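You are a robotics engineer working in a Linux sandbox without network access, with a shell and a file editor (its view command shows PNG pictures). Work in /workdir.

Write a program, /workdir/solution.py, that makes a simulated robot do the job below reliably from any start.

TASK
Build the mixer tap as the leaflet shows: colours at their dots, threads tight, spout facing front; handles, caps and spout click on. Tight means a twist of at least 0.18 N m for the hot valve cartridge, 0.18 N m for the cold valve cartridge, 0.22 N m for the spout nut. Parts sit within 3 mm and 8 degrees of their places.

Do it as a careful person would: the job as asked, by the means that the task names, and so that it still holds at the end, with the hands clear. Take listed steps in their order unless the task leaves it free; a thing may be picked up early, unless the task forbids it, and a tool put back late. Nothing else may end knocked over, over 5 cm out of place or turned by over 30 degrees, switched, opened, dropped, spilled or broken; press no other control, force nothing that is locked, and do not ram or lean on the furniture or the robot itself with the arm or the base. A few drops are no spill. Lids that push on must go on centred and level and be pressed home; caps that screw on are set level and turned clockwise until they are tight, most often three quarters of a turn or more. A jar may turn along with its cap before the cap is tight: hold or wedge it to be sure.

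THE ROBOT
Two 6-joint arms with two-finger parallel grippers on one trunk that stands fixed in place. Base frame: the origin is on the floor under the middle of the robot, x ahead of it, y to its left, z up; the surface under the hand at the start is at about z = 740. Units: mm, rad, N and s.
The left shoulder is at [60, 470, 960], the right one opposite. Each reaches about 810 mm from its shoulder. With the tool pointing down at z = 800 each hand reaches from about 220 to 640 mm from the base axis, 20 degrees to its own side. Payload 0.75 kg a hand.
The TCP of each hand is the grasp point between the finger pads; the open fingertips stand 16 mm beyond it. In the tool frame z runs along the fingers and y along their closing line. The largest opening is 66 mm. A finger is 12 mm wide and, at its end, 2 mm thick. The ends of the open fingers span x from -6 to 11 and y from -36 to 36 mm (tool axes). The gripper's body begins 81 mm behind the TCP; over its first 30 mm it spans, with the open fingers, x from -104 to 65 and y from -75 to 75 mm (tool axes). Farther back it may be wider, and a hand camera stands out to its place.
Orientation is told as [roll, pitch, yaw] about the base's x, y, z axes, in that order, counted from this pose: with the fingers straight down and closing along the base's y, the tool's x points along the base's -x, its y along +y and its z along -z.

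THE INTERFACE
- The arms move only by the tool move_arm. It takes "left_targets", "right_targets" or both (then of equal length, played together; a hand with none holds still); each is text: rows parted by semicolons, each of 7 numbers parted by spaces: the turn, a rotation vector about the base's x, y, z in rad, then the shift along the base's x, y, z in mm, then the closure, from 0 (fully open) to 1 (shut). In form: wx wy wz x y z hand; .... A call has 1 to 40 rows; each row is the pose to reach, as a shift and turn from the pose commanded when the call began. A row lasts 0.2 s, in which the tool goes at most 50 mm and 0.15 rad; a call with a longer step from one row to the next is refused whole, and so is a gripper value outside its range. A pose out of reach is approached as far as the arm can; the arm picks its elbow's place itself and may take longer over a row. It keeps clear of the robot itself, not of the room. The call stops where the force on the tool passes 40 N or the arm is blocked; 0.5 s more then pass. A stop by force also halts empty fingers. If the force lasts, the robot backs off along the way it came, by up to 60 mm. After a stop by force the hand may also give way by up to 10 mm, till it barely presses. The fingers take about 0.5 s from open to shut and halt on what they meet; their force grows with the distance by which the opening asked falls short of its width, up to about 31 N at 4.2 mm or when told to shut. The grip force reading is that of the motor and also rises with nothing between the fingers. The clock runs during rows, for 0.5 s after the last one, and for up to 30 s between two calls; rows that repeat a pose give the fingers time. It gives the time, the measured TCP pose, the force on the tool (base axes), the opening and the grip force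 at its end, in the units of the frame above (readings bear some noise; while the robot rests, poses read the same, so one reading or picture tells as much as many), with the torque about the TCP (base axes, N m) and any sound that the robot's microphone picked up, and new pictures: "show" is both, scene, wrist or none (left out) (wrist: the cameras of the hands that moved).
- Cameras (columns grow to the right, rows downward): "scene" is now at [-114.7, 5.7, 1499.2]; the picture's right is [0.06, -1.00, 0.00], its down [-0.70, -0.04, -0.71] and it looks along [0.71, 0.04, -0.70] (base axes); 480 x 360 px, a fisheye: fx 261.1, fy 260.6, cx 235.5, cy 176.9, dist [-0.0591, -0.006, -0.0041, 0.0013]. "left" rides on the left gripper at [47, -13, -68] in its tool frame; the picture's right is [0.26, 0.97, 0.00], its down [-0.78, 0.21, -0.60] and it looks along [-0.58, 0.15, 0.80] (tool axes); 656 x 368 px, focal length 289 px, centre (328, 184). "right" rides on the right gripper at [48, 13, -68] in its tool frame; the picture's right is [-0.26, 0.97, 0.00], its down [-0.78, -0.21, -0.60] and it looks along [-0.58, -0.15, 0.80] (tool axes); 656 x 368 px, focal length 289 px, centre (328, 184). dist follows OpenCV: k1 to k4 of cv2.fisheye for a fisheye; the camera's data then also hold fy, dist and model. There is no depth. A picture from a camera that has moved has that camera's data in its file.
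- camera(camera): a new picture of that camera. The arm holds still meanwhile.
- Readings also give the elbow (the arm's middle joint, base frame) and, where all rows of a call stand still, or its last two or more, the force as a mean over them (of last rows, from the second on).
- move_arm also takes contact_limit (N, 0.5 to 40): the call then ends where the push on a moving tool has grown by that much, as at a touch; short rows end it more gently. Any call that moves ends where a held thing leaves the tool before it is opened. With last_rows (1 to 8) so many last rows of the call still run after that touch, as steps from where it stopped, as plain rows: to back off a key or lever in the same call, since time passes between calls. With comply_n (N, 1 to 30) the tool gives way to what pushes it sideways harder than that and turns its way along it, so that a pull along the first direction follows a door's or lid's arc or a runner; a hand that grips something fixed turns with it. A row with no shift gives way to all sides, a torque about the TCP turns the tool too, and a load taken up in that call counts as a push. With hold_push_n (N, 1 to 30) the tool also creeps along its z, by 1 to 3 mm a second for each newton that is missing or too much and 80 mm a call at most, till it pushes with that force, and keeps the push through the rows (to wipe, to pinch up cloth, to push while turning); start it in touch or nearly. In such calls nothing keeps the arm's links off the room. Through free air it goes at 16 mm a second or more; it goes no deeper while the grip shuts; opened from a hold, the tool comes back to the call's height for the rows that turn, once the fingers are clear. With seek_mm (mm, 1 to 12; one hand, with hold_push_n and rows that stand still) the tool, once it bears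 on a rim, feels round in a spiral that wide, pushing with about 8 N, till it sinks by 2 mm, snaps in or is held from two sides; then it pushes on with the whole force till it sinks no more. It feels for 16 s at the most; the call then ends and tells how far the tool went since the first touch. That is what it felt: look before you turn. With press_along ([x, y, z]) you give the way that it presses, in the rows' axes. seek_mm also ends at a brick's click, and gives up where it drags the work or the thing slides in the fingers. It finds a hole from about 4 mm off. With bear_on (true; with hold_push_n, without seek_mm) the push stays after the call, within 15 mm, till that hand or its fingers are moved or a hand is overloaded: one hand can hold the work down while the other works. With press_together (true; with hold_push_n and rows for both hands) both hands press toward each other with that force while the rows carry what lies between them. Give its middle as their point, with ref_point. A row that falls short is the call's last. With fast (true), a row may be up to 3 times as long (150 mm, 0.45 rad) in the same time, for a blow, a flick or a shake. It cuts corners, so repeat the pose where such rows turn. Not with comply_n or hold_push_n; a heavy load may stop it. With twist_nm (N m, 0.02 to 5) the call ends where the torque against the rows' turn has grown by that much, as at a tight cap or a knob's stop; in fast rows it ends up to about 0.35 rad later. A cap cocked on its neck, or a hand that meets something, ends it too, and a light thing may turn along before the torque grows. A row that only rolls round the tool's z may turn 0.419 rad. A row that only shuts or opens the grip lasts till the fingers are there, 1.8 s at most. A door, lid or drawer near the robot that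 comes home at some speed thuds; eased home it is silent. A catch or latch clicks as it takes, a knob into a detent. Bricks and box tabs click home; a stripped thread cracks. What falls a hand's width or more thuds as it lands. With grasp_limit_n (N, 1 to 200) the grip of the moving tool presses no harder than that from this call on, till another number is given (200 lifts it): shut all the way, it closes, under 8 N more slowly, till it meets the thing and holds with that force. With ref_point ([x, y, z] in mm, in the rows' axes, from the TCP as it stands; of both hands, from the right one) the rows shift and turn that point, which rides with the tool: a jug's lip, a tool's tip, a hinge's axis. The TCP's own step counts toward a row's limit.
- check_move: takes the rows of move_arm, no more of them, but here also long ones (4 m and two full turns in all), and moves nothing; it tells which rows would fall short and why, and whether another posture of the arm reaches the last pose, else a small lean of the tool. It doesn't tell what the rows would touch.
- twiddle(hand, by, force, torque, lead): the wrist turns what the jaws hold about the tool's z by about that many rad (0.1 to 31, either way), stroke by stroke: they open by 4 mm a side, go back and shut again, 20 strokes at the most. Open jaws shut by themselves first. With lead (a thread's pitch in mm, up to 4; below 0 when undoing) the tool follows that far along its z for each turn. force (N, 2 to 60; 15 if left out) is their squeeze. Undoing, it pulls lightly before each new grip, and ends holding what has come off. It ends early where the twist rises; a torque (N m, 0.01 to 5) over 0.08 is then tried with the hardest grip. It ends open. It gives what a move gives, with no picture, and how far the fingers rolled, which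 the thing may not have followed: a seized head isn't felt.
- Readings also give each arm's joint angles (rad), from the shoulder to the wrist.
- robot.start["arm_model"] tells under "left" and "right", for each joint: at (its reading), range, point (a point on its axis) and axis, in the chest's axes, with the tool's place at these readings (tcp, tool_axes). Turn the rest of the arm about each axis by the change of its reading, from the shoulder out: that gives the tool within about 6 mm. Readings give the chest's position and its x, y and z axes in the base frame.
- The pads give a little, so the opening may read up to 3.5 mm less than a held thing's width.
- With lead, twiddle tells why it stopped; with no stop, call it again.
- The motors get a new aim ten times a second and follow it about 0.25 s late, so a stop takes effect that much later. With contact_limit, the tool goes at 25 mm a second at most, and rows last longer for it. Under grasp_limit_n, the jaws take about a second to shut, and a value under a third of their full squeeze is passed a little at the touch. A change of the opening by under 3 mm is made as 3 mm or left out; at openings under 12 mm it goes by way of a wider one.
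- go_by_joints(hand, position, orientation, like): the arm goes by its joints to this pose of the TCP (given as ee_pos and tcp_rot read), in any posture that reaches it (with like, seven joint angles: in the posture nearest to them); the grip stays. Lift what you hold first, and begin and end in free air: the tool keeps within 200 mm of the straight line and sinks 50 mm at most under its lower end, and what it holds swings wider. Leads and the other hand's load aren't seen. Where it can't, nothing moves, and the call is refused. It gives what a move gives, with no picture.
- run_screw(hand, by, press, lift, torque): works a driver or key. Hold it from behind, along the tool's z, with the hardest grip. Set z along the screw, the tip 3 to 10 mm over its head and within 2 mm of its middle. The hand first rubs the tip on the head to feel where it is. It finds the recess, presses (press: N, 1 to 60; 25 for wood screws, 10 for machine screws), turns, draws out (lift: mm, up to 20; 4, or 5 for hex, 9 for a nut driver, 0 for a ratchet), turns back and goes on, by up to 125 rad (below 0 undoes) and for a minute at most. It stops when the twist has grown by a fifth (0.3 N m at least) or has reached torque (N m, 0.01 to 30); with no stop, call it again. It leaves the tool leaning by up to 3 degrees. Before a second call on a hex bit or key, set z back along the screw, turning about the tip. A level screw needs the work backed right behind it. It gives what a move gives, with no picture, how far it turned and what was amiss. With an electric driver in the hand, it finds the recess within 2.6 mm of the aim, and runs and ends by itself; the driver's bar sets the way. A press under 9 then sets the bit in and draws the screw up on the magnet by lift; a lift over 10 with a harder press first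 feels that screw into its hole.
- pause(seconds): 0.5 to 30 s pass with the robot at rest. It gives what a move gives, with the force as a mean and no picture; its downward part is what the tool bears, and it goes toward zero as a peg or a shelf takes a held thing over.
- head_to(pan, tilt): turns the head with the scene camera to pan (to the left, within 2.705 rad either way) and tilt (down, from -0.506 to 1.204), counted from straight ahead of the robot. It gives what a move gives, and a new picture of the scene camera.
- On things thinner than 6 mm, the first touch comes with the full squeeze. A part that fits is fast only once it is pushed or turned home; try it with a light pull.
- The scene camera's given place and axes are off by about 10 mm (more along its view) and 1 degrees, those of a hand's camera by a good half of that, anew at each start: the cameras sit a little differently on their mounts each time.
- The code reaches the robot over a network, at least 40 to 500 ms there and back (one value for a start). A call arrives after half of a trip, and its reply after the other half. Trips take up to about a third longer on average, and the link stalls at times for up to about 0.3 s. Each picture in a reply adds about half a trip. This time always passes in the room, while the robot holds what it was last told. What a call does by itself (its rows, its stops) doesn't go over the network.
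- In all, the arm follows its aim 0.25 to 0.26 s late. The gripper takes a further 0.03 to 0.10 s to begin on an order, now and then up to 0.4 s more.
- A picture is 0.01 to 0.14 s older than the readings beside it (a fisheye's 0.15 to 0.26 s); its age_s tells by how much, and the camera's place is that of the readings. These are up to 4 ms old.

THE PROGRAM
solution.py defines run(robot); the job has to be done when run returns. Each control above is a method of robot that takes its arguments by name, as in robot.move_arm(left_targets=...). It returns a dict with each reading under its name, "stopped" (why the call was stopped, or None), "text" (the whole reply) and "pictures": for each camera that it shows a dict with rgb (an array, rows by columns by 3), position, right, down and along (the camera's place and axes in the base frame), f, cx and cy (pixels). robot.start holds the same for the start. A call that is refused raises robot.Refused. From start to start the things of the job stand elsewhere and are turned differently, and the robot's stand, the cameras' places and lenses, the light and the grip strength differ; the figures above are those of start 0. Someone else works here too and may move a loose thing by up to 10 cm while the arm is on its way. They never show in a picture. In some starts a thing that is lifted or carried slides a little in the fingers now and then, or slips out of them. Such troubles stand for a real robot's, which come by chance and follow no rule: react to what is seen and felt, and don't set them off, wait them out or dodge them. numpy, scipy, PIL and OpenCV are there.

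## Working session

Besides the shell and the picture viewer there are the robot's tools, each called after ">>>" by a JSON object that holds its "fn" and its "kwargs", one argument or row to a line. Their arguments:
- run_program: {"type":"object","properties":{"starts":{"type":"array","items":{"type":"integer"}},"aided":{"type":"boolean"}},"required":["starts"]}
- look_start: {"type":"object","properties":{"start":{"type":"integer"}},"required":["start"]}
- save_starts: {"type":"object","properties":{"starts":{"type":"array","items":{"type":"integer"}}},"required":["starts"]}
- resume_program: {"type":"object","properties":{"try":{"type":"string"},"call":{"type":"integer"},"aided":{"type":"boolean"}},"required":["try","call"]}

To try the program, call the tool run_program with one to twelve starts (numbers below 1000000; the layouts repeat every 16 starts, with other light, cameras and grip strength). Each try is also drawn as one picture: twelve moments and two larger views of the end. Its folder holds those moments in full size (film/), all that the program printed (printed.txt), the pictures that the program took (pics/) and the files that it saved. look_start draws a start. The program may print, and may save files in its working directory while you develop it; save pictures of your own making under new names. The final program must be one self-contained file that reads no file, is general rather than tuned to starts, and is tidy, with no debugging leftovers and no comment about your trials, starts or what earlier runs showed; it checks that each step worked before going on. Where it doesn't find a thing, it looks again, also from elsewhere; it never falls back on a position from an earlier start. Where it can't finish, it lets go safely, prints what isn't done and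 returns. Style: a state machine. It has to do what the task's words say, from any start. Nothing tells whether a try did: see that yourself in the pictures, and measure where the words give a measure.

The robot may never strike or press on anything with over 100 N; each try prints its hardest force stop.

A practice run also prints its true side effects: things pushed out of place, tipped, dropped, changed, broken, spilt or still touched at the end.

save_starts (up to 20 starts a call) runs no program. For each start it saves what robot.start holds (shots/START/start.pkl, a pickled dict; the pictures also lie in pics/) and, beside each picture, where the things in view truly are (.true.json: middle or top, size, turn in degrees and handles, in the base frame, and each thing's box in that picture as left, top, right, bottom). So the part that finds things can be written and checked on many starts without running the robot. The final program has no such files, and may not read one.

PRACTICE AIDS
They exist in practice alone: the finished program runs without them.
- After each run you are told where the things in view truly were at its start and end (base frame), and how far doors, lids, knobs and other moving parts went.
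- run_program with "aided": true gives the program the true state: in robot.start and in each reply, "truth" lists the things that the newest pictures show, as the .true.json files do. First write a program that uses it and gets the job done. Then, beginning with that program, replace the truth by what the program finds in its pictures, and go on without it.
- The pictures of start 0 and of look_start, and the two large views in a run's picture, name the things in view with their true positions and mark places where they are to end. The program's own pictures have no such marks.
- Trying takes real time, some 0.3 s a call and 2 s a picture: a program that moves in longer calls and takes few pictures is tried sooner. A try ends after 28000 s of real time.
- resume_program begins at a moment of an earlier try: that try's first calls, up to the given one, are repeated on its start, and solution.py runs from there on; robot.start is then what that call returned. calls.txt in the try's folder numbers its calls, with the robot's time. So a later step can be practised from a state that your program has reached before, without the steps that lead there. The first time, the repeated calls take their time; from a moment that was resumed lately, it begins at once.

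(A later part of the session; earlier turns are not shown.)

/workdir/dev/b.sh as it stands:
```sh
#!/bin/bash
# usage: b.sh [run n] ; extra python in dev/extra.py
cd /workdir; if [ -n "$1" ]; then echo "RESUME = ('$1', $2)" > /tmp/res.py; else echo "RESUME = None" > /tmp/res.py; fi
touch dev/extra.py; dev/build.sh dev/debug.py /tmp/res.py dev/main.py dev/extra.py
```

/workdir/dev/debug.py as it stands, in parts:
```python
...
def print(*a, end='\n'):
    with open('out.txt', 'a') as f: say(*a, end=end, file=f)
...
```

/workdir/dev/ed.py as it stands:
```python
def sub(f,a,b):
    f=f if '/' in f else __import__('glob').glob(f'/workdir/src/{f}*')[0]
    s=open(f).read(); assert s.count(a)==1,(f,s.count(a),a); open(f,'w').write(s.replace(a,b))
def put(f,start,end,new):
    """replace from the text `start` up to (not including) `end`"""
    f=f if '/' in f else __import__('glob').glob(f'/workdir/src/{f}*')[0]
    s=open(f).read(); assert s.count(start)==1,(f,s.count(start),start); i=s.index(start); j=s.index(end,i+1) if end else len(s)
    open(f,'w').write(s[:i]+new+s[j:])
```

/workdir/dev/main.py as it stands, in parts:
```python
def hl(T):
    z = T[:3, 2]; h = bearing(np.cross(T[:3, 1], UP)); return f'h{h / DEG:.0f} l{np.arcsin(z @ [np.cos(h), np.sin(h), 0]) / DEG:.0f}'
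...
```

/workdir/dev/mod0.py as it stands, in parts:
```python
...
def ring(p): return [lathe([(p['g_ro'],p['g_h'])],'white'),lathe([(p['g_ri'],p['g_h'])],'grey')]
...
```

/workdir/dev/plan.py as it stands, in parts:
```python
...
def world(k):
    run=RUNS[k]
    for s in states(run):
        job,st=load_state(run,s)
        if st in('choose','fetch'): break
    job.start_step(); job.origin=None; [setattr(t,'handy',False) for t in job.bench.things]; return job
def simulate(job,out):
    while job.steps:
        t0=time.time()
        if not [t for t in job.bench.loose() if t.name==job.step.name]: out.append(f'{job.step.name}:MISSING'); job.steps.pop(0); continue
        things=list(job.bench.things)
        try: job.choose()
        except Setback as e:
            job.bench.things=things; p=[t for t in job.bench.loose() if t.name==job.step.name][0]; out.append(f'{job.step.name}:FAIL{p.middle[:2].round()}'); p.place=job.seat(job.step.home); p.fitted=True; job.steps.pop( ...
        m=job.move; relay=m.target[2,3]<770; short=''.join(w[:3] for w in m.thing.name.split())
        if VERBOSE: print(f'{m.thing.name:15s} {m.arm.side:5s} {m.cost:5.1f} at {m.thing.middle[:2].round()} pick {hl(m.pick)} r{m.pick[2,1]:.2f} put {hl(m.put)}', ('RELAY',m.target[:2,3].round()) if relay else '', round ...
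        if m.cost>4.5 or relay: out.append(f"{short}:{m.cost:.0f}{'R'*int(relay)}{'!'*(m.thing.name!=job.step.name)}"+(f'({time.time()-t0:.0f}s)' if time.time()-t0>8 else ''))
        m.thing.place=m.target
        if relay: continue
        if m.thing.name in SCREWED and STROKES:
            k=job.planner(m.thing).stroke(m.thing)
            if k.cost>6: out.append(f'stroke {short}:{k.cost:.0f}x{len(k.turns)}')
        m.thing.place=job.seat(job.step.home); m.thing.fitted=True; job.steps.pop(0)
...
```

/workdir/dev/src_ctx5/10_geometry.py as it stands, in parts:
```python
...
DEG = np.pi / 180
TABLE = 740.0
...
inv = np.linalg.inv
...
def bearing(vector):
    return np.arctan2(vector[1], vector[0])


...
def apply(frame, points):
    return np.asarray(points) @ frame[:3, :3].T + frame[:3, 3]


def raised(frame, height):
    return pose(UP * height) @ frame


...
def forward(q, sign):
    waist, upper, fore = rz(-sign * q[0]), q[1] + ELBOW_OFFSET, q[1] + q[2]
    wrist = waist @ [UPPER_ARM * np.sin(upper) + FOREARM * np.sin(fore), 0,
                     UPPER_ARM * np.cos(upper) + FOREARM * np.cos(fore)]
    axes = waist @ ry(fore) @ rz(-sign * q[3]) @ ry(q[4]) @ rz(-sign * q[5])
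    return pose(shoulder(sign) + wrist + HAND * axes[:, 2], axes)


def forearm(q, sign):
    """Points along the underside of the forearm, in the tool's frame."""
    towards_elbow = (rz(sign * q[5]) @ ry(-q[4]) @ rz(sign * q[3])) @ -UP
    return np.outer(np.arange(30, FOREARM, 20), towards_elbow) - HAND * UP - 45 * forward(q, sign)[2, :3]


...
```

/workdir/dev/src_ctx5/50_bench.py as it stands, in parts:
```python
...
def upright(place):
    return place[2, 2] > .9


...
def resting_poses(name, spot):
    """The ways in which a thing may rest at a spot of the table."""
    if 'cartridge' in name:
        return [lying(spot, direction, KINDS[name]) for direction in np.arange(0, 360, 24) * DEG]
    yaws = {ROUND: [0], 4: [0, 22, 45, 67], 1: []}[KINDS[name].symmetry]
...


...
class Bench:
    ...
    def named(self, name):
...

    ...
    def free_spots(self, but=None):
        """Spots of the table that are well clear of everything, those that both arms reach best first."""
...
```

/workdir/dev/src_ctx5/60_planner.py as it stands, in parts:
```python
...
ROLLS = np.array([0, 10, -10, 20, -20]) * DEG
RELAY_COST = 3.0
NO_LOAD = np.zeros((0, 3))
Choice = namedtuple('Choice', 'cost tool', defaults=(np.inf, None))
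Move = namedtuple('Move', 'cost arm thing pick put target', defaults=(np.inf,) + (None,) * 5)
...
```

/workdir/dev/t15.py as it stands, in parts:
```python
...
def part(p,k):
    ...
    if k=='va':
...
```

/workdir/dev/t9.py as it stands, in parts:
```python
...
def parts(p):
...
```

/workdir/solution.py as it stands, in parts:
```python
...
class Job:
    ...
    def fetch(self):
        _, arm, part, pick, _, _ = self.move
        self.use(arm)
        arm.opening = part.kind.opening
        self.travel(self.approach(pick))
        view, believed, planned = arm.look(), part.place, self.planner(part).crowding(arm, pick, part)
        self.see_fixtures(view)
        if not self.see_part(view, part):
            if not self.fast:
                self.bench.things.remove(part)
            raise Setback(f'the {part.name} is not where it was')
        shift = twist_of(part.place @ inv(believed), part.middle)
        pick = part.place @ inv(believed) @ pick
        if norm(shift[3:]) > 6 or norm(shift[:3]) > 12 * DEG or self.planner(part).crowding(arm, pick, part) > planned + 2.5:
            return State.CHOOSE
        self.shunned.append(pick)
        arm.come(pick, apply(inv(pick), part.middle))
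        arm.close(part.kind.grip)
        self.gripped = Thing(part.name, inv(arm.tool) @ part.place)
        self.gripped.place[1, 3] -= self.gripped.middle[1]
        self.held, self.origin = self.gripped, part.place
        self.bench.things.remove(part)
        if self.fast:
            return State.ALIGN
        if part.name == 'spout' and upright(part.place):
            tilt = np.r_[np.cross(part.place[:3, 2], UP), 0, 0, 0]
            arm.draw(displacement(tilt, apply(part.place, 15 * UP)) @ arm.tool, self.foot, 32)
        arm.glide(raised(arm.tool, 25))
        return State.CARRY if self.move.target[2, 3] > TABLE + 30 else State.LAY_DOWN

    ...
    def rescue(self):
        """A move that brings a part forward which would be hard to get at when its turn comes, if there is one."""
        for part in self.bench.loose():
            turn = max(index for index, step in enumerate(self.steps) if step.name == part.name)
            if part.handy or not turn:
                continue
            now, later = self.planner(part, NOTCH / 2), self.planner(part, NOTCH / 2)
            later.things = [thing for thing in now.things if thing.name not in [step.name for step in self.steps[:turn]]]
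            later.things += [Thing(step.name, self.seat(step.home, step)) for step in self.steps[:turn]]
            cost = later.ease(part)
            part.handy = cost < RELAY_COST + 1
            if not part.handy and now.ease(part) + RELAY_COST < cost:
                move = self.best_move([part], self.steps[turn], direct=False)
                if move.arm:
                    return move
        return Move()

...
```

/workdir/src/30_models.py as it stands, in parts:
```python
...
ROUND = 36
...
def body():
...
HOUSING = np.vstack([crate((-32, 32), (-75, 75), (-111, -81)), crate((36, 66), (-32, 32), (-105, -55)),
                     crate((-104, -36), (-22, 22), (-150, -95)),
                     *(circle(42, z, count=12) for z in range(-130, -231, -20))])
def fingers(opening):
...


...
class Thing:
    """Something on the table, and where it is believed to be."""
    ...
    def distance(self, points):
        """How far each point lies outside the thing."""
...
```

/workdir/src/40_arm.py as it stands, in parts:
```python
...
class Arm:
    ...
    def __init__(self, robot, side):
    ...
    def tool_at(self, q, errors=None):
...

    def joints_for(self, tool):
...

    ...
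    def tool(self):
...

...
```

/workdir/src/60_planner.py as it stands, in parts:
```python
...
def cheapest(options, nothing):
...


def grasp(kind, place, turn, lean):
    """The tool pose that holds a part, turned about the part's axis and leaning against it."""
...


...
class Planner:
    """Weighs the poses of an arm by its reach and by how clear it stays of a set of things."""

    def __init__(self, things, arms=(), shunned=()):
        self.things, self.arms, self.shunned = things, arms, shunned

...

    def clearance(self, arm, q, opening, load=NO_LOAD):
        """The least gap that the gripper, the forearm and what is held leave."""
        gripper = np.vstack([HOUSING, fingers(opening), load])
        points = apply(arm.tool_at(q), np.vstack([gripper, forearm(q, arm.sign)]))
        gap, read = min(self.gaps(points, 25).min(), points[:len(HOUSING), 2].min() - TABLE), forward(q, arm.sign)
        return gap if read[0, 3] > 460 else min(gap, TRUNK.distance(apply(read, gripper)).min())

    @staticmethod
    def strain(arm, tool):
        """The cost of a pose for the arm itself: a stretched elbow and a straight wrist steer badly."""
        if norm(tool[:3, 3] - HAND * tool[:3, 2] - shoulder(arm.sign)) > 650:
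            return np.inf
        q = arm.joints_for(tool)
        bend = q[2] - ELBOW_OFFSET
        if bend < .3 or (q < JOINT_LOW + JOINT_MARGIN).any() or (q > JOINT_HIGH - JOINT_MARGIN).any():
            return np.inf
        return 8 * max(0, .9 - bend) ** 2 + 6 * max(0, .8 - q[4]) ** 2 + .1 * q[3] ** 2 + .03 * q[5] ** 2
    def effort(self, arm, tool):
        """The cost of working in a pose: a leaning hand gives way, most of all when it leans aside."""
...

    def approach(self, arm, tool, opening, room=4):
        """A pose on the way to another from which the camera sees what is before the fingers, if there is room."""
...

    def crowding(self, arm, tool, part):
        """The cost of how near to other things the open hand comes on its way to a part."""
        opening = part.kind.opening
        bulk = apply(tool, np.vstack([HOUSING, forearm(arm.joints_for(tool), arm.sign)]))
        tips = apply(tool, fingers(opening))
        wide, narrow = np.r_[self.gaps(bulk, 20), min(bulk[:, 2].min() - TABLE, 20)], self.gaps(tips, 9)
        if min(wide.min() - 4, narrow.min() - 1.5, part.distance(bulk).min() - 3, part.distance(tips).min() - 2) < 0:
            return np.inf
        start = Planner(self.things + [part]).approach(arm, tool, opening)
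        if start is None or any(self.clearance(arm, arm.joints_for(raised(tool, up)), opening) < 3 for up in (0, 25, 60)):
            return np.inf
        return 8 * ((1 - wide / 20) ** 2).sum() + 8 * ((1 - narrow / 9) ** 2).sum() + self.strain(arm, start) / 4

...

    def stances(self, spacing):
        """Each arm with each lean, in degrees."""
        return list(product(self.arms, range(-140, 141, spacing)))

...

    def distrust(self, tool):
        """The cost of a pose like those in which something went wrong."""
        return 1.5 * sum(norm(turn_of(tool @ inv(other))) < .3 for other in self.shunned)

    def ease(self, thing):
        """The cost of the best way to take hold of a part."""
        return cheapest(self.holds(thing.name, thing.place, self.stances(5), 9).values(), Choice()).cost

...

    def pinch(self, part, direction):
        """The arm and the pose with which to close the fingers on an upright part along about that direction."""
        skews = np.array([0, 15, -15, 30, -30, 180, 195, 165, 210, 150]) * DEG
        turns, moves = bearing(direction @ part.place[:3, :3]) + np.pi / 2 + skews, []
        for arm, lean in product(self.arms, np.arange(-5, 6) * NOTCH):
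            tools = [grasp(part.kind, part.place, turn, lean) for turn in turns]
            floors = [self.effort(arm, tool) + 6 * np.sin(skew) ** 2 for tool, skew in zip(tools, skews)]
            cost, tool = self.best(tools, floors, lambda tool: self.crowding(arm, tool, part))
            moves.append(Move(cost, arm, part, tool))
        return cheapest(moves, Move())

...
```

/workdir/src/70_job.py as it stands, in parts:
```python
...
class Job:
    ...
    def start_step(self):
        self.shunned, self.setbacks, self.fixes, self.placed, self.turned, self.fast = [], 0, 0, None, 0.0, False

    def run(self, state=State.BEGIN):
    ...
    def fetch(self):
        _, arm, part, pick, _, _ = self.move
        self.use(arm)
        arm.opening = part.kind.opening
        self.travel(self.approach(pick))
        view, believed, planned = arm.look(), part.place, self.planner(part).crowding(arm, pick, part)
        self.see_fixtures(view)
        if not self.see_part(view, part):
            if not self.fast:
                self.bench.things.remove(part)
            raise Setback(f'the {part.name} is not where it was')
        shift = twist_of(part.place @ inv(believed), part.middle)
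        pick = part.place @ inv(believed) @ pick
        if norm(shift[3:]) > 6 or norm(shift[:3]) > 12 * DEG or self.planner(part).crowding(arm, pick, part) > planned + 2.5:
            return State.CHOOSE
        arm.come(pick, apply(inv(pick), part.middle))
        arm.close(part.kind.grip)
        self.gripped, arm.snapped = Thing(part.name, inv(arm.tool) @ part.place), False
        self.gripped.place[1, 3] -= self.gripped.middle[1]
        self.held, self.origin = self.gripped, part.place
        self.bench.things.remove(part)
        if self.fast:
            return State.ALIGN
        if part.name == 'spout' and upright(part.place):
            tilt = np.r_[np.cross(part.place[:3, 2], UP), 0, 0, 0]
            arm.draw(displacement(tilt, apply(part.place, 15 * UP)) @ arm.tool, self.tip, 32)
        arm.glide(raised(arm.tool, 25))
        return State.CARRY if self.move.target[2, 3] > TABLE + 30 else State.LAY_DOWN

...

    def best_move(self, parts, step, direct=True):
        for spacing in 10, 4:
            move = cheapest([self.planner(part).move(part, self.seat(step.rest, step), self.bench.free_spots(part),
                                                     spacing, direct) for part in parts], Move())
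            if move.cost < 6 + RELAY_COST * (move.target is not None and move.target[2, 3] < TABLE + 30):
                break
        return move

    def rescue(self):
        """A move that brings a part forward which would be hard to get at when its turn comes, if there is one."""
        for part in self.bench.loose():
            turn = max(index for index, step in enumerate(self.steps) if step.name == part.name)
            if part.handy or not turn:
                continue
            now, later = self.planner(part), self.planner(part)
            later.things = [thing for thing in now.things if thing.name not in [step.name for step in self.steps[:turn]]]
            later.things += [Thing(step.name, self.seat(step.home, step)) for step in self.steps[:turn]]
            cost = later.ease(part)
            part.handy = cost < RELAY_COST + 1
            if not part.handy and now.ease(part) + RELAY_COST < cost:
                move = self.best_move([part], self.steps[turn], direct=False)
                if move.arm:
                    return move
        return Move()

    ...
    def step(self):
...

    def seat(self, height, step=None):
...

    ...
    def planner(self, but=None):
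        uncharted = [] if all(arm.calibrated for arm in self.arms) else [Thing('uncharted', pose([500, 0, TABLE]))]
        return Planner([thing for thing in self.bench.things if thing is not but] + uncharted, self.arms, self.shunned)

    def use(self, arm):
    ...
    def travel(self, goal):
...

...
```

```bash
cd /workdir; cat dev/ed.py; cp -r src dev/src_ctx6; python3 - <<'EOF'
exec(open('/workdir/dev/ed.py').read())
put('60','    def __init__(self, things, arms=(), shunned=()):','    @staticmethod\n    def strain','''    def __init__(self, things, arms=(), shunned=(), daring=0):
        self.things, self.arms, self.shunned, self.daring = things, arms, shunned, daring

    def gaps(self, points, limit):
        """The gaps between some points and each thing that comes within a limit of them."""
        gaps = [limit]
        for thing in self.things:
            near = points[((points - thing.middle) ** 2).sum(1) < (thing.kind.extent + limit) ** 2]
            if len(near):
                gaps.append(thing.distance(near).min() + self.daring)
        return np.minimum(gaps, limit)

    def berth(self, arm, q, gripper):
        """The gap that the gripper leaves to the table and to the robot's own body."""
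        gap, read = apply(arm.tool_at(q), HOUSING)[:, 2].min() - TABLE, forward(q, arm.sign)
        return gap if read[0, 3] > 460 else min(gap, TRUNK.distance(apply(read, gripper)).min())

    def clearance(self, arm, q, opening, load=NO_LOAD):
        """The least gap that the gripper, the forearm and what is held leave."""
        gripper = np.vstack([HOUSING, fingers(opening), load])
        points = apply(arm.tool_at(q), np.vstack([gripper, forearm(q, arm.sign)]))
        return min(self.gaps(points, 25).min(), self.berth(arm, q, gripper))

''')
put('60','    def crowding(self','    @staticmethod\n    def best','''    def opening(self, tool, part):
        """How wide to open the fingers for a part: where it is cramped, they share the room that there is."""
        gap = self.gaps(apply(tool, fingers(part.kind.opening)), 5 + self.daring).min() - self.daring
        return part.kind.opening - min(5 - gap, 4)

    def crowding(self, arm, tool, part):
        """The cost of how near to other things the open hand comes on its way to a part."""
        q = arm.joints_for(tool)
        bulk = apply(tool, np.vstack([HOUSING, forearm(q, arm.sign)]))
        wide = np.r_[self.gaps(bulk, 20), min(self.berth(arm, q, HOUSING), 20)]
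        if min(wide.min() - 4, part.distance(bulk).min() - 3) < 0:
            return np.inf
        opening = self.opening(tool, part)
        tips = apply(tool, fingers(opening))
        narrow = self.gaps(tips, 9)
        if min(narrow.min() - 1.5, part.distance(tips).min() - 2) < 0:
            return np.inf
        start = Planner(self.things + [part], daring=self.daring).approach(arm, tool, opening)
        if start is None or any(self.clearance(arm, arm.joints_for(raised(tool, up)), opening) < 3 for up in (25, 60)):
            return np.inf
        cramp = (part.kind.opening - opening) / 4
        return 8 * ((1 - wide / 20) ** 2).sum() + 8 * ((1 - narrow / 9) ** 2).sum() + cramp + self.strain(arm, start) / 4

''')
put('60','    def stances(self','    def distrust','''    def hold(self, part, stance, limit=np.inf):
        """The best tool pose for an arm, a lean against a part's axis and a turn about it, both in degrees."""
        arm, lean, turn = stance
        if upright(part.place):
            turns = np.arange(turn, turn + 360, 360 / part.kind.symmetry) * DEG if abs(lean) <= 80 else []
        else:
            turns = bearing(-part.place[2, :3] * np.sign(lean)) + ROLLS if abs(lean) >= 40 else []
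        tools = [grasp(part.kind, part.place, turn, lean * DEG) for turn in turns]
        floors = [self.effort(arm, tool) + 12 * tool[2, 1] ** 2 + self.distrust(tool) for tool in tools]
        return self.best(tools, floors, lambda tool: self.crowding(arm, tool, part), limit)

    def holds(self, part, spacing, limit=np.inf):
        """The stances in which a part can be held with their best poses, the cheapest first."""
        turns = {ROUND: [0], 4: [45], 1: range(0, 360, 10)}[part.kind.symmetry]
        found = [(stance, self.hold(part, stance, limit)) for stance in product(self.arms, range(-140, 141, spacing), turns)]
        return sorted((entry for entry in found if entry[1].tool is not None), key=lambda entry: entry[1].cost)

''')
put('60','    def ease(self','    def pinch','''    def ease(self, part):
        """The cost of the best way to take hold of a part."""
        return cheapest([choice for _, choice in self.holds(part, 5, 9)], Choice()).cost

    def link(self, holds, part, limit=np.inf):
        """The cheapest move that takes a part in one of some holds to a place."""
        best = Move()
        for stance, first in holds:
            if first.cost < min(best.cost, limit):
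                second = self.hold(part, stance, min(best.cost, limit) - first.cost)
                best = cheapest([Move(first.cost + second.cost, stance[0], None, first.tool, second.tool, part.place)], best)
        return best

    def move(self, part, target, spots, spacing, direct):
        """The cheapest move of a part to the target, or else to a spot from which it gets there more easily."""
        picks = self.holds(part, spacing)
        best = self.link(picks, Thing(part.name, target)) if direct else Move()
        if picks and best.cost > picks[0][1].cost + RELAY_COST:
            puts = self.holds(Thing(part.name, target), spacing)
            for place in [place for spot in spots for place in resting_poses(part.name, spot)]:
                between, limit = Thing(part.name, place), min(best.cost - RELAY_COST, picks[0][1].cost + 14)
                rest = self.link(puts, between, limit - picks[0][1].cost).cost
                first = self.link(picks, between, limit - rest)
                best = cheapest([first._replace(cost=first.cost + rest + RELAY_COST)], best)
        return best._replace(thing=part)

''')
sub('70','''        self.shunned, self.setbacks, self.fixes, self.placed, self.turned, self.fast = [], 0, 0, None, 0.0, False
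''','''        self.shunned, self.setbacks, self.fixes, self.daring = [], 0, 0, 0
        self.placed, self.turned, self.fast = None, 0.0, False
''')
put('70','    def best_move(self','    def rescue','''    def best_move(self, parts, step, direct=True):
        """The cheapest move of one of some parts. Where there is none, the hand may come nearer to things."""
        for spacing, self.daring in (10, 0), (4, 0), (4, 2), (4, 4):
            move = cheapest([self.planner(part).move(part, self.seat(step.rest, step), self.bench.free_spots(part),
                                                     spacing, direct) for part in parts], Move())
            if move.arm and (spacing < 10 or move.cost < 6 + RELAY_COST * (move.target[2, 3] < TABLE + 30)):
                break
        return move

''')
sub('70','''+ uncharted, self.arms, self.shunned)''','''+ uncharted,
                       self.arms, self.shunned, self.daring)''')
sub('70','''        arm.opening = part.kind.opening
        self.travel(self.approach(pick))
        view, believed''','''        arm.opening = self.planner(part).opening(pick, part)
        self.travel(self.approach(pick))
        view, believed''')
EOF
sed -i "s/out.append(f\"{short}:{m.cost:.0f}/out.append(f\"{short}:{m.cost:.0f}{'D'*job.daring}/" dev/plan.py
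(python3 dev/plan.py 1 12 5 3 > /tmp/a.txt 2>&1 &  python3 dev/plan.py 14 15 6 4 > /tmp/b.txt 2>&1; wait); cat /tmp/a.txt /tmp/b.txt
```

```text
def sub(f,a,b):
    f=f if '/' in f else __import__('glob').glob(f'/workdir/src/{f}*')[0]
    s=open(f).read(); assert s.count(a)==1,(f,s.count(a),a); open(f,'w').write(s.replace(a,b))
def put(f,start,end,new):
    """replace from the text `start` up to (not including) `end`"""
    f=f if '/' in f else __import__('glob').glob(f'/workdir/src/{f}*')[0]
    s=open(f).read(); assert s.count(start)==1,(f,s.count(start),start); i=s.index(start); j=s.index(end,i+1) if end else len(s)
    open(f,'w').write(s[:i]+new+s[j:])
1 blucar:6R redhan:3R 37s
12 redcar:5 blucar:7R glarin:7 redcap:5 blucap:6 36s
5 blucap:8R!(10s) blucar:8R gland ring:FAIL[576.  27.] 44s
3 blucar:11R!(16s) redcar:10R(10s) 51s
14 redcar:5 blucar:11R glarin:4R redhan:3R 47s
15 blucar:16R!(17s) stroke nut:6x7 blucap:6 39s
6 redcap:12R!(9s) sea:4R 36s
4 redcar:6 blucar:7R bluhan:10R spo:6 41s
```

```bash
cd /workdir; ls runs | grep -E "start(5|21)$"; for r in $(ls runs | grep -E "start(5|21)$" | tail -3); do echo == $r; grep -n -A12 "CHOOSE gland" runs/$r/out.txt | cut -c1-170 | head -24; done; python3 - <<'EOF'
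exec(open('/workdir/dev/plan.py').read().split("if __name__")[0])
job=world(5); ring=job.bench.named('gland ring')[0]
print(apply(inv(job.bench.body.place),ring.middle))
for d in 0,2,4:
    job.daring=d; H=job.planner(ring).holds(ring,4); print(d,[(s[0].side,s[1],round(c.cost,1),hl(c.tool)) for s,c in H[:5]])
EOF
```

```text
027_start5
029_start5
038_start5
042_start21
== 029_start5
== 038_start5
== 042_start21
[ 75.77 -69.29   3.62]
0 []
2 [('left', -32, np.float64(9.3), 'h170 l-32')]
4 [('left', -32, np.float64(6.3), 'h170 l-32'), ('left', -28, np.float64(8.2), 'h160 l-28')]
```

```bash
cd /workdir; for r in 029_start5 038_start5 042_start21; do echo == $r; grep -E "plan|Setback|: the|: neither" runs/$r/out.txt | cut -c1-150 | head -12;  done; ls runs/042_start21 | head -5; ls runs/042_start21/pics | head; ls shots 2>/dev/null
```

```text
== 029_start5
== 038_start5
Not done: the seal
Not done: the seal
Not done: the red cartridge
Not done: the blue cartridge
Not done: the gland ring
Not done: the nut
Not done: the shroud
Not done: the shroud
Not done: the red handle
Not done: the blue handle
Not done: the red cap
Not done: the blue cap
== 042_start21
    plan left 13.6 at [567.  24. 744.] pick h167 l-30 put h77 l-30 to [360. -20. 740.] cpu 45.1
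    plan left 0.5 at [289. 184. 744.] pick h-50 l-10 put h-100 l-10 to [491. 169. 790.] cpu 9.6
    plan left 1.1 at [297. 245. 744.] pick h-40 l-20 put h120 l-20 to [491.  17. 790.] cpu 3.0
    plan left 1.1 at [291. 236. 744.] pick h-50 l-20 put h120 l-20 to [491.  17. 790.] cpu 3.0
FETCH: the seal is not where it was
    plan left 1.1 at [253. 164. 744.] pick h-60 l-20 put h120 l-20 to [491.  17. 790.] cpu 2.6
    plan left 4.0 at [329. 318. 753.] pick h149 l-39 put h-70 l50 to [491. 169. 783.] cpu 7.3
  [106] ~~ left hand out of reach, approached as far as the arm can: row 36 (row 36: the arm would meet the robot's body; short by 3.0 mm and 0.0 rad)
FETCH: the left arm was stopped: out of reach
  [108] ~~ left hand out of reach, approached as far as the arm can: row 1 (row 1: the arm would meet the robot's body; short by 3.0 mm and 0.0 rad)
RECOVER: the left arm was stopped: out of reach
    plan left 4.0 at [329. 318. 753.] pick h149 l-39 put h-70 l50 to [491. 169. 783.] cpu 7.5
calls.txt
film
film.png
fits.pkl
log.pkl
000_left.json
000_left.png
000_right.json
000_right.png
000_scene.json
000_scene.png
004_scene.json
004_scene.png
007_left.json
007_left.png
0
1
10
11
12
13
14
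15
2
3
4
5
6
7
8
9
```

```bash
cd /workdir; python3 - <<'EOF'
exec(open('/workdir/dev/ed.py').read())
sub('70','''            if not part.handy and now.ease(part) + RELAY_COST < cost:
                move = self.best_move([part], self.steps[turn], direct=False)
                if move.arm:
                    return move
''','''            if not part.handy and now.ease(part) + RELAY_COST <= cost:
                move = self.best_move([part], self.steps[turn], direct=False)
                if move.arm:
                    return move
''')
sub('70','''                continue
            now, later''','''                continue
            self.daring = 0
            now, later''')
sub('70','''        self.held, self.origin = self.gripped, part.place
''','''        self.held, self.origin, self.daring = self.gripped, part.place, 0
''')
EOF
(python3 dev/plan.py 5 0 2 7 8 > /tmp/a.txt 2>&1 &  python3 dev/plan.py 9 10 11 13 > /tmp/b.txt 2>&1; wait); cat /tmp/a.txt /tmp/b.txt; dev/b.sh; wc -l solution.py
```

```text
5 blucap:8R!(10s) glarin:14DDR! blucar:8R 45s
0 redcar:8R blucar:5 nut:4R 37s
2 redcap:6R! blucar:7 nut:5 blucap:6 40s
7 red cartridge:MISSING blucar:6R 33s
8  38s
9 shr:3R 33s
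10 redcar:8R glarin:5 39s
11  34s
13 stroke nut:7x5 blucap:8 28s
1908 solution.py
1908 solution.py
```

>>> {"fn": "run_program", "kwargs": {
  "starts": [17,21,23,29,30,31],
  "aided": true
}}

```text
start 17: the program ran to its end; ended at 1644 s after 918 calls; force stops 0; side effects: none; picture: runs/044_start17/film.png
truly, at the start (base frame, mm): valve seal middle [601.0, -165.0, 743.0], turned 35.0 degrees; chrome shroud middle [371.0, -180.0, 759.0], turned 60.0 degrees; valve seal middle [345.0, -57.0, 743.0], turned -18.0 degrees; chrome shroud middle [626.0, -240.0, 759.0], turned -161.0 degrees; nylon gland ring middle [337.0, -379.0, 743.0], turned 126.0 degrees; spout nut middle [496.0, -343.0, 750.0], turned -104.0 degrees; swan neck spout middle [539.0, -460.0, 835.0], turned -90.0 degrees; hot valve cartridge middle [324.0, 174.0, 753.0], turned 149.0 degrees; cold valve cartridge middle [263.0, 84.0, 753.0], turned -32.0 degrees; hot cross handle middle [435.0, 252.0, 755.0], turned 9.0 degrees; cold cross handle middle [602.0, -363.0, 755.0], turned 38.0 degrees; cold index cap middle [669.0, -352.0, 746.0], turned 79.0 degrees
truly, at the end (base frame, mm): chrome shroud middle [491.0, -73.0, 801.0], turned -20.0 degrees; chrome shroud middle [490.0, -226.0, 801.0], turned 169.0 degrees; spout nut middle [490.0, -150.0, 798.0], turned -108.0 degrees; swan neck spout middle [451.0, -150.0, 865.0], turned -91.0 degrees; hot cross handle middle [490.0, -74.0, 841.0], turned 1.0 degrees; cold cross handle middle [490.0, -226.0, 841.0], turned 0.0 degrees
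left [] clock 1644
real 1009 cpu 80 calls 918

start 21: the program ran to its end; ended at 1818 s after 949 calls; force stops 0; side effects: none; picture: runs/044_start21/film.png
truly, at the start (base frame, mm): valve seal middle [296.0, 254.0, 743.0], turned -82.0 degrees; chrome shroud middle [367.0, 87.0, 759.0], turned -93.0 degrees; valve seal middle [289.0, 192.0, 743.0], turned -33.0 degrees; chrome shroud middle [462.0, -119.0, 759.0], turned -122.0 degrees; nylon gland ring middle [566.0, 31.0, 743.0], turned -162.0 degrees; spout nut middle [297.0, 71.0, 750.0], turned -52.0 degrees; swan neck spout middle [539.0, -210.0, 835.0], turned -90.0 degrees; hot valve cartridge middle [323.0, 330.0, 753.0], turned -31.0 degrees; cold valve cartridge middle [646.0, 147.0, 753.0], turned 145.0 degrees; hot cross handle middle [638.0, 375.0, 755.0], turned 45.0 degrees; cold cross handle middle [326.0, -154.0, 755.0], turned -151.0 degrees; cold index cap middle [624.0, 75.0, 746.0], turned 43.0 degrees
truly, at the end (base frame, mm): chrome shroud middle [489.0, 177.0, 801.0], turned -73.0 degrees; chrome shroud middle [490.0, 24.0, 801.0], turned -62.0 degrees; spout nut middle [490.0, 100.0, 798.0], turned -98.0 degrees; swan neck spout middle [451.0, 99.0, 865.0], turned -89.0 degrees; hot cross handle middle [490.0, 176.0, 841.0], turned 0.0 degrees; cold cross handle middle [490.0, 24.0, 841.0], turned 0.0 degrees; cold index cap middle [490.0, 24.0, 856.0], turned 20.0 degrees
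left [] clock 1818
real 1162 cpu 84 calls 949

start 23: the program ran to its end; ended at 1626 s after 843 calls; force stops 0; side effects: none; picture: runs/044_start23/film.png
truly, at the start (base frame, mm): chrome shroud middle [549.0, 184.0, 759.0], turned 38.0 degrees; valve seal middle [351.0, -116.0, 743.0], turned 22.0 degrees; chrome shroud middle [511.0, -94.0, 759.0], turned 134.0 degrees; nylon gland ring middle [572.0, 37.0, 743.0], turned -131.0 degrees; spout nut middle [587.0, -136.0, 750.0], turned 96.0 degrees; swan neck spout middle [489.0, -260.0, 835.0], turned -90.0 degrees; hot valve cartridge middle [319.0, 97.0, 753.0], turned 3.0 degrees; cold valve cartridge middle [298.0, 259.0, 753.0], turned -8.0 degrees; hot cross handle middle [282.0, 388.0, 755.0], turned 84.0 degrees; cold cross handle middle [425.0, -155.0, 755.0], turned 180.0 degrees; cold index cap middle [393.0, -232.0, 746.0], turned -34.0 degrees
truly, at the end (base frame, mm): chrome shroud middle [441.0, 126.0, 801.0], turned 14.0 degrees; chrome shroud middle [440.0, -25.0, 801.0], turned -175.0 degrees; spout nut middle [440.0, 50.0, 798.0], turned 100.0 degrees; swan neck spout middle [401.0, 49.0, 865.0], turned -89.0 degrees; hot cross handle middle [440.0, 126.0, 841.0], turned 1.0 degrees; cold cross handle middle [440.0, -26.0, 841.0], turned -90.0 degrees; hot index cap middle [440.0, 126.0, 856.0], turned 131.0 degrees; cold index cap middle [440.0, -26.0, 856.0], turned 97.0 degrees
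left [] clock 1626
real 1051 cpu 78 calls 843

start 29: the program ran to its end; ended at 2673 s after 1190 calls; force stops 0; side effects: none; picture: runs/044_start29/film.png
truly, at the start (base frame, mm): valve seal middle [505.0, -177.0, 743.0], turned -157.0 degrees; chrome shroud middle [365.0, 97.0, 759.0], turned -44.0 degrees; chrome shroud middle [474.0, -281.0, 759.0], turned 16.0 degrees; nylon gland ring middle [648.0, 129.0, 743.0], turned 132.0 degrees; spout nut middle [663.0, -112.0, 750.0], turned -142.0 degrees; swan neck spout middle [589.0, -310.0, 835.0], turned -90.0 degrees; hot valve cartridge middle [472.0, 368.0, 753.0], turned -177.0 degrees; cold valve cartridge middle [427.0, 195.0, 753.0], turned 94.0 degrees; hot cross handle middle [598.0, 405.0, 755.0], turned -8.0 degrees; cold cross handle middle [355.0, -95.0, 755.0], turned 118.0 degrees; hot index cap middle [517.0, 240.0, 746.0], turned -15.0 degrees; cold index cap middle [681.0, -242.0, 746.0], turned 48.0 degrees
truly, at the end (base frame, mm): chrome shroud middle [540.0, 76.0, 801.0], turned -93.0 degrees; chrome shroud middle [541.0, -75.0, 801.0], turned 116.0 degrees; nylon gland ring middle [540.0, 0.0, 801.0], turned 140.0 degrees; spout nut middle [540.0, 0.0, 798.0], turned 163.0 degrees; swan neck spout middle [501.0, -1.0, 865.0], turned -88.0 degrees; hot cross handle middle [540.0, 76.0, 841.0], turned -90.0 degrees; cold cross handle middle [540.0, -76.0, 841.0], turned -179.0 degrees; hot index cap middle [540.0, 76.0, 856.0], turned 25.0 degrees; cold index cap middle [540.0, -76.0, 856.0], turned 77.0 degrees
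left [] clock 2672
real 1509 cpu 73 calls 1190

start 30: the program ran to its end; ended at 1746 s after 885 calls; force stops 0; side effects: none; picture: runs/044_start30/film.png
truly, at the start (base frame, mm): valve seal middle [400.0, 0.0, 743.0], turned 89.0 degrees; chrome shroud middle [610.0, -65.0, 759.0], turned -65.0 degrees; valve seal middle [570.0, -323.0, 743.0], turned 57.0 degrees; chrome shroud middle [579.0, -237.0, 759.0], turned -39.0 degrees; nylon gland ring middle [488.0, 150.0, 743.0], turned 107.0 degrees; spout nut middle [307.0, -151.0, 750.0], turned -124.0 degrees; swan neck spout middle [539.0, -460.0, 835.0], turned -90.0 degrees; hot valve cartridge middle [294.0, 51.0, 753.0], turned 46.0 degrees; cold valve cartridge middle [586.0, 15.0, 753.0], turned 168.0 degrees; hot cross handle middle [356.0, 258.0, 755.0], turned -152.0 degrees; cold cross handle middle [283.0, -244.0, 755.0], turned -36.0 degrees; hot index cap middle [366.0, -182.0, 746.0], turned 108.0 degrees; cold index cap middle [472.0, -392.0, 746.0], turned 178.0 degrees
truly, at the end (base frame, mm): chrome shroud middle [490.0, -226.0, 801.0], turned -55.0 degrees; chrome shroud middle [491.0, -73.0, 801.0], turned -37.0 degrees; spout nut middle [490.0, -150.0, 798.0], turned -154.0 degrees; swan neck spout middle [451.0, -145.0, 865.0], turned -97.0 degrees; hot cross handle middle [490.0, -74.0, 841.0], turned 180.0 degrees; cold cross handle middle [490.0, -226.0, 841.0], turned 0.0 degrees
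left [] clock 1746
real 1051 cpu 80 calls 885

start 31: the program ran to its end; ended at 2107 s after 985 calls; force stops 0; side effects: none; picture: runs/044_start31/film.png
truly, at the start (base frame, mm): valve seal middle [378.0, 36.0, 743.0], turned 108.0 degrees; chrome shroud middle [298.0, 95.0, 759.0], turned 149.0 degrees; chrome shroud middle [391.0, -33.0, 759.0], turned -132.0 degrees; nylon gland ring middle [570.0, -210.0, 743.0], turned 58.0 degrees; spout nut middle [585.0, -118.0, 750.0], turned -178.0 degrees; swan neck spout middle [539.0, -310.0, 835.0], turned -90.0 degrees; hot valve cartridge middle [307.0, 248.0, 753.0], turned -75.0 degrees; cold valve cartridge middle [574.0, 36.0, 753.0], turned -152.0 degrees; hot cross handle middle [611.0, 197.0, 755.0], turned 134.0 degrees; cold cross handle middle [322.0, -141.0, 755.0], turned 75.0 degrees; hot index cap middle [598.0, 277.0, 746.0], turned -13.0 degrees; cold index cap middle [637.0, -226.0, 746.0], turned -115.0 degrees
truly, at the end (base frame, mm): chrome shroud middle [490.0, 76.0, 801.0], turned 118.0 degrees; chrome shroud middle [490.0, -75.0, 801.0], turned -144.0 degrees; spout nut middle [490.0, 0.0, 798.0], turned 157.0 degrees; swan neck spout middle [451.0, -1.0, 865.0], turned -89.0 degrees; hot cross handle middle [490.0, 76.0, 841.0], turned 89.0 degrees; cold cross handle middle [490.0, -76.0, 841.0], turned 0.0 degrees; hot index cap middle [490.0, 76.0, 856.0], turned -46.0 degrees; cold index cap middle [490.0, -76.0, 856.0], turned -15.0 degrees
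left [] clock 2107
real 1247 cpu 71 calls 985
```

```bash
cd /workdir; cat dev/sum.sh; dev/sum.sh 044 | cut -c1-170; grep -n -A40 "CHOOSE spout" runs/044_start30/out.txt | cut -c1-190 | head -70
```

```text
#!/bin/bash
# sum.sh run : setbacks per start
for d in /workdir/runs/$1_*; do echo "== $(basename $d) $(grep -a '^left' $d/printed.txt | cut -c1-90)"; awk '{ if (match($0,/\[[0-9]+\]/) && RSTART<4) n=substr($0,RSTART+1,RLENGTH-2)+0; if ($0 ~ /t=[0-9]+ /) step=$4" "$5; if ($0 ~ /^[A-Z_]+: |^The |thud|crack|ALIGN|Traceback|Error/) print "  " n " (" step ") " $0 }' $d/out.txt | sed 's/; the commanded.*//; s/  */ /g' | cut -c1-${W:-140} | awk '{k=$0; sub(/^ *[0-9]+ /,"",k); if (k==p) {c++} else {if (c) print "   x" c+1; c=0; print}; p=k} END {if (c) print "   x" c+1}' | head -${N:-14}; done
== 044_start17 left [] clock 1644
 51 (seal ) FETCH: the right fingers did not close well on the part
 68 (seal ) FETCH: the right arm was stopped: stopped in row 5 (right hand): the held thing left the tool
 339 (blue cartridge) INSERT: the blue cartridge does not go in
 657 (shroud ) INSERT: the shroud does not go in
 744 (red handle) INSERT: the red handle does not go in
 881 (spout ) INSERT: the spout does not go in
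   x2
== 044_start21 left [] clock 1818
 98 (seal ) FETCH: the left fingers did not close well on the part
== 044_start23 left [] clock 1626
 605 (shroud ) CARRY: the left arm was stopped: stopped in row 7 (left hand): the held thing left the tool
== 044_start29 left [] clock 2672
 75 (seal ) FETCH: the seal is not where it was
 352 (blue cartridge) INSERT: the blue cartridge does not go in
== 044_start30 left [] clock 1746
 847 (spout ) [847] t=1663 ALIGN spout
 860 (spout ) [860] t=1692 ALIGN spout
 876 (spout ) [876] t=1723 ALIGN spout
== 044_start31 left [] clock 2107
442:[802] t=1582 CHOOSE spout
443-    plan right 0.5 at [ 573. -467.  847.] pick h160 l-3 put h160 l0 to [ 489. -154.  784.] cpu 1.2
444-[802] t=1582 FETCH spout
445-  [804] fit see_body 0.56 35 r[-0.1 -0.4 -0.5] t[ 4.8  0.3 -1.4]
446-  [804] fit see_part 0.34 25 r[-0.  -0.   2.9] t[-10.8  -0.9  -0.2]
447-  [804] fit see_part 0.58 49 r[0.  0.  0.1] t[-3.1  1.4 -0. ]
448-  [804] fit see_part 0.86 98 r[0.5 0.4 0.6] t[-1.4  2.7 -1. ]
449-  [804] fit see_part 0.86 96 r[ 0.9  0.8 -0.3] t[-0.7  0.8 -0.9]
450-  [807] come miss [ 0.3 -0.4 -0.7] a0.5
451-  [808] close w 19.0
452-  [809] bear F-3 foot [  87.8 -309.5   19.1] tilt 0.1
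453-  [810] bear F-3 foot [  88.  -309.5   26.3] tilt 0.1
454-  [811] bear F-3 foot [  87.9 -309.5   34.3] tilt 0.1
455-  [812] bear F-3 foot [  88.2 -309.6   42.4] tilt 0.1
456-  [813] bear F-3 foot [  87.7 -309.6   50.1] tilt 0.1
457-[814] t=1607 CARRY spout
458-  [816] fit see_held 0.92 73 r[-0.5  1.  -4. ] t[ 1.1 -0.1 -6.2]
459-  [816] fit see_body 1.00 187 r[-0.   0.1  0.1] t[-0.5 -0.1  0.3]
460-[816] t=1611 INSERT spout
461-  [819] come  foot [ 0.5 -0.  75.4] tilt 0.8
462-  [820] fit see_held 0.89 72 r[-0.4  1.  -1.3] t[ 0.8 -0.2 -5.1]
463-  [820] fit see_body 1.00 178 r[-0.  0. -0.] t[-0.1  0.  -0.2]
464-  [820] sink  foot [-0.2  1.1 72.8] tilt 1.2
465-  [823] settle  foot [ 0.6  0.3 69.1] tilt 1.0
466-  [830] sink  foot [-0.7  0.  44.2] tilt 0.4
467-  [833] ~~ heard: snap
468-  [833] press True foot [-2.2  0.6 42.6] tilt 0.4
469-[833] t=1634 RELEASE spout
470-[836] t=1639 INSPECT spout
471-  [838] fit see_body 1.00 133 r[ 0.   0.1 -0. ] t[-0.1  0.   0.5]
472-  [838] fit measure 0.85 104 r[ 1.3  0.  -5.3] t[ 0.   0.6 -2.4]
473-  [840] fit see_body 0.96 161 r[-0.  -0.1  0.1] t[ 0.2 -0.2 -0.3]
474-  [840] fit measure 0.88 60 r[-0.6 -1.4 -6.8] t[ 1.  -0.6 -2.7]
475-    measured spout (array([ 0.8, -0.4, -6.5]), array([ 0.2,  0.2, -2. ]))
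476-    truth [('spout nut', [490.0, -150.0, 798.0], 0, -154.0), ('swan neck spout', [451.0, -145.0, 865.0], 0, -97.0)]
477:[840] t=1648 CHOOSE spout
478-    plan right 0.4 at [ 489. -154.  876.] pick h163 l-0 put h170 l0 to [ 489. -154.  784.] cpu 1.2
479-[840] t=1648 FETCH spout
480-  [842] fit see_body 0.99 197 r[-0.1  0.1 -0. ] t[-0.4 -0.2  0.1]
481-  [842] fit see_part 0.97 136 r[0.1 0.  0.3] t[-0.4 -4.2  0.6]
482-  [842] fit see_part 0.91 128 r[-1.  -0.2 -0.2] t[-0.4  0.2 -1. ]
483-  [842] fit see_part 0.91 128 r[-0.1 -0.1  0. ] t[-0.1  0.1 -0.1]
484-  [846] come miss [-0.1  0.2 -0.6] a1.0
485-  [847] close w 19.0
486-[847] t=1663 ALIGN spout
487-  [848] bear F0 foot [ 0.2  0.3 40.2] tilt 0.3
488-[848] t=1665 RELEASE spout
489-[851] t=1670 INSPECT spout
490-  [853] fit see_body 1.00 137 r[-0.1  0.1  0. ] t[-0.4 -0.4  0.2]
491-  [853] fit measure 0.88 104 r[ 1.2 -0.  -4.8] t[ 0.   0.8 -2.2]
492-  [855] fit see_body 0.97 151 r[-0.1 -0.1  0.1] t[ 0.3 -0.3 -0.1]
493-  [855] fit measure 0.85 58 r[-0.2 -1.  -6.9] t[ 0.8 -0.4 -2.7]
494-    measured spout (array([ 1. , -0.2, -6.5]), array([ 0.1,  0.4, -2.3]))
495-    truth [('spout nut', [490.0, -150.0, 798.0], 0, -154.0), ('swan neck spout', [451.0, -145.0, 865.0], 0, -97.0)]
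496:[855] t=1678 CHOOSE spout
497-    plan right 0.4 at [ 489. -154.  876.] pick h163 l0 put h170 l0 to [ 489. -154.  784.] cpu 1.2
498-[855] t=1678 FETCH spout
499-  [857] fit see_body 1.00 195 r[-0.   0.1  0.1] t[-0.6  0.1 -0. ]
500-  [857] fit see_part 0.96 135 r[0.1 0.  0. ] t[-0.1 -0.3  0.6]
501-  [857] fit see_part 0.91 126 r[-1.2 -0.3 -0.2] t[-0.4 -0.  -1. ]
502-  [857] fit see_part 0.92 126 r[-0.1 -0.2  0.1] t[-0.3  0.1 -0.2]
503-  [859] come miss [ 0.6 -0.1  0.9] a1.1
504-  [860] close w 19.0
505-[860] t=1692 ALIGN spout
506-  [861] bear F0 foot [-0.7  0.5 39.8] tilt 0.1
507-[861] t=1694 RELEASE spout
508-[864] t=1699 INSPECT spout
509-  [866] fit see_body 1.00 138 r[-0.   0.1 -0. ] t[-0.3 -0.1  0.5]
510-  [866] fit measure 0.89 108 r[ 1.1 -0.1 -5.1] t[-0.1  1.  -2.4]
511-  [868] fit see_body 0.96 159 r[-0.  -0.   0.1] t[-0.1 -0.2 -0.1]
```

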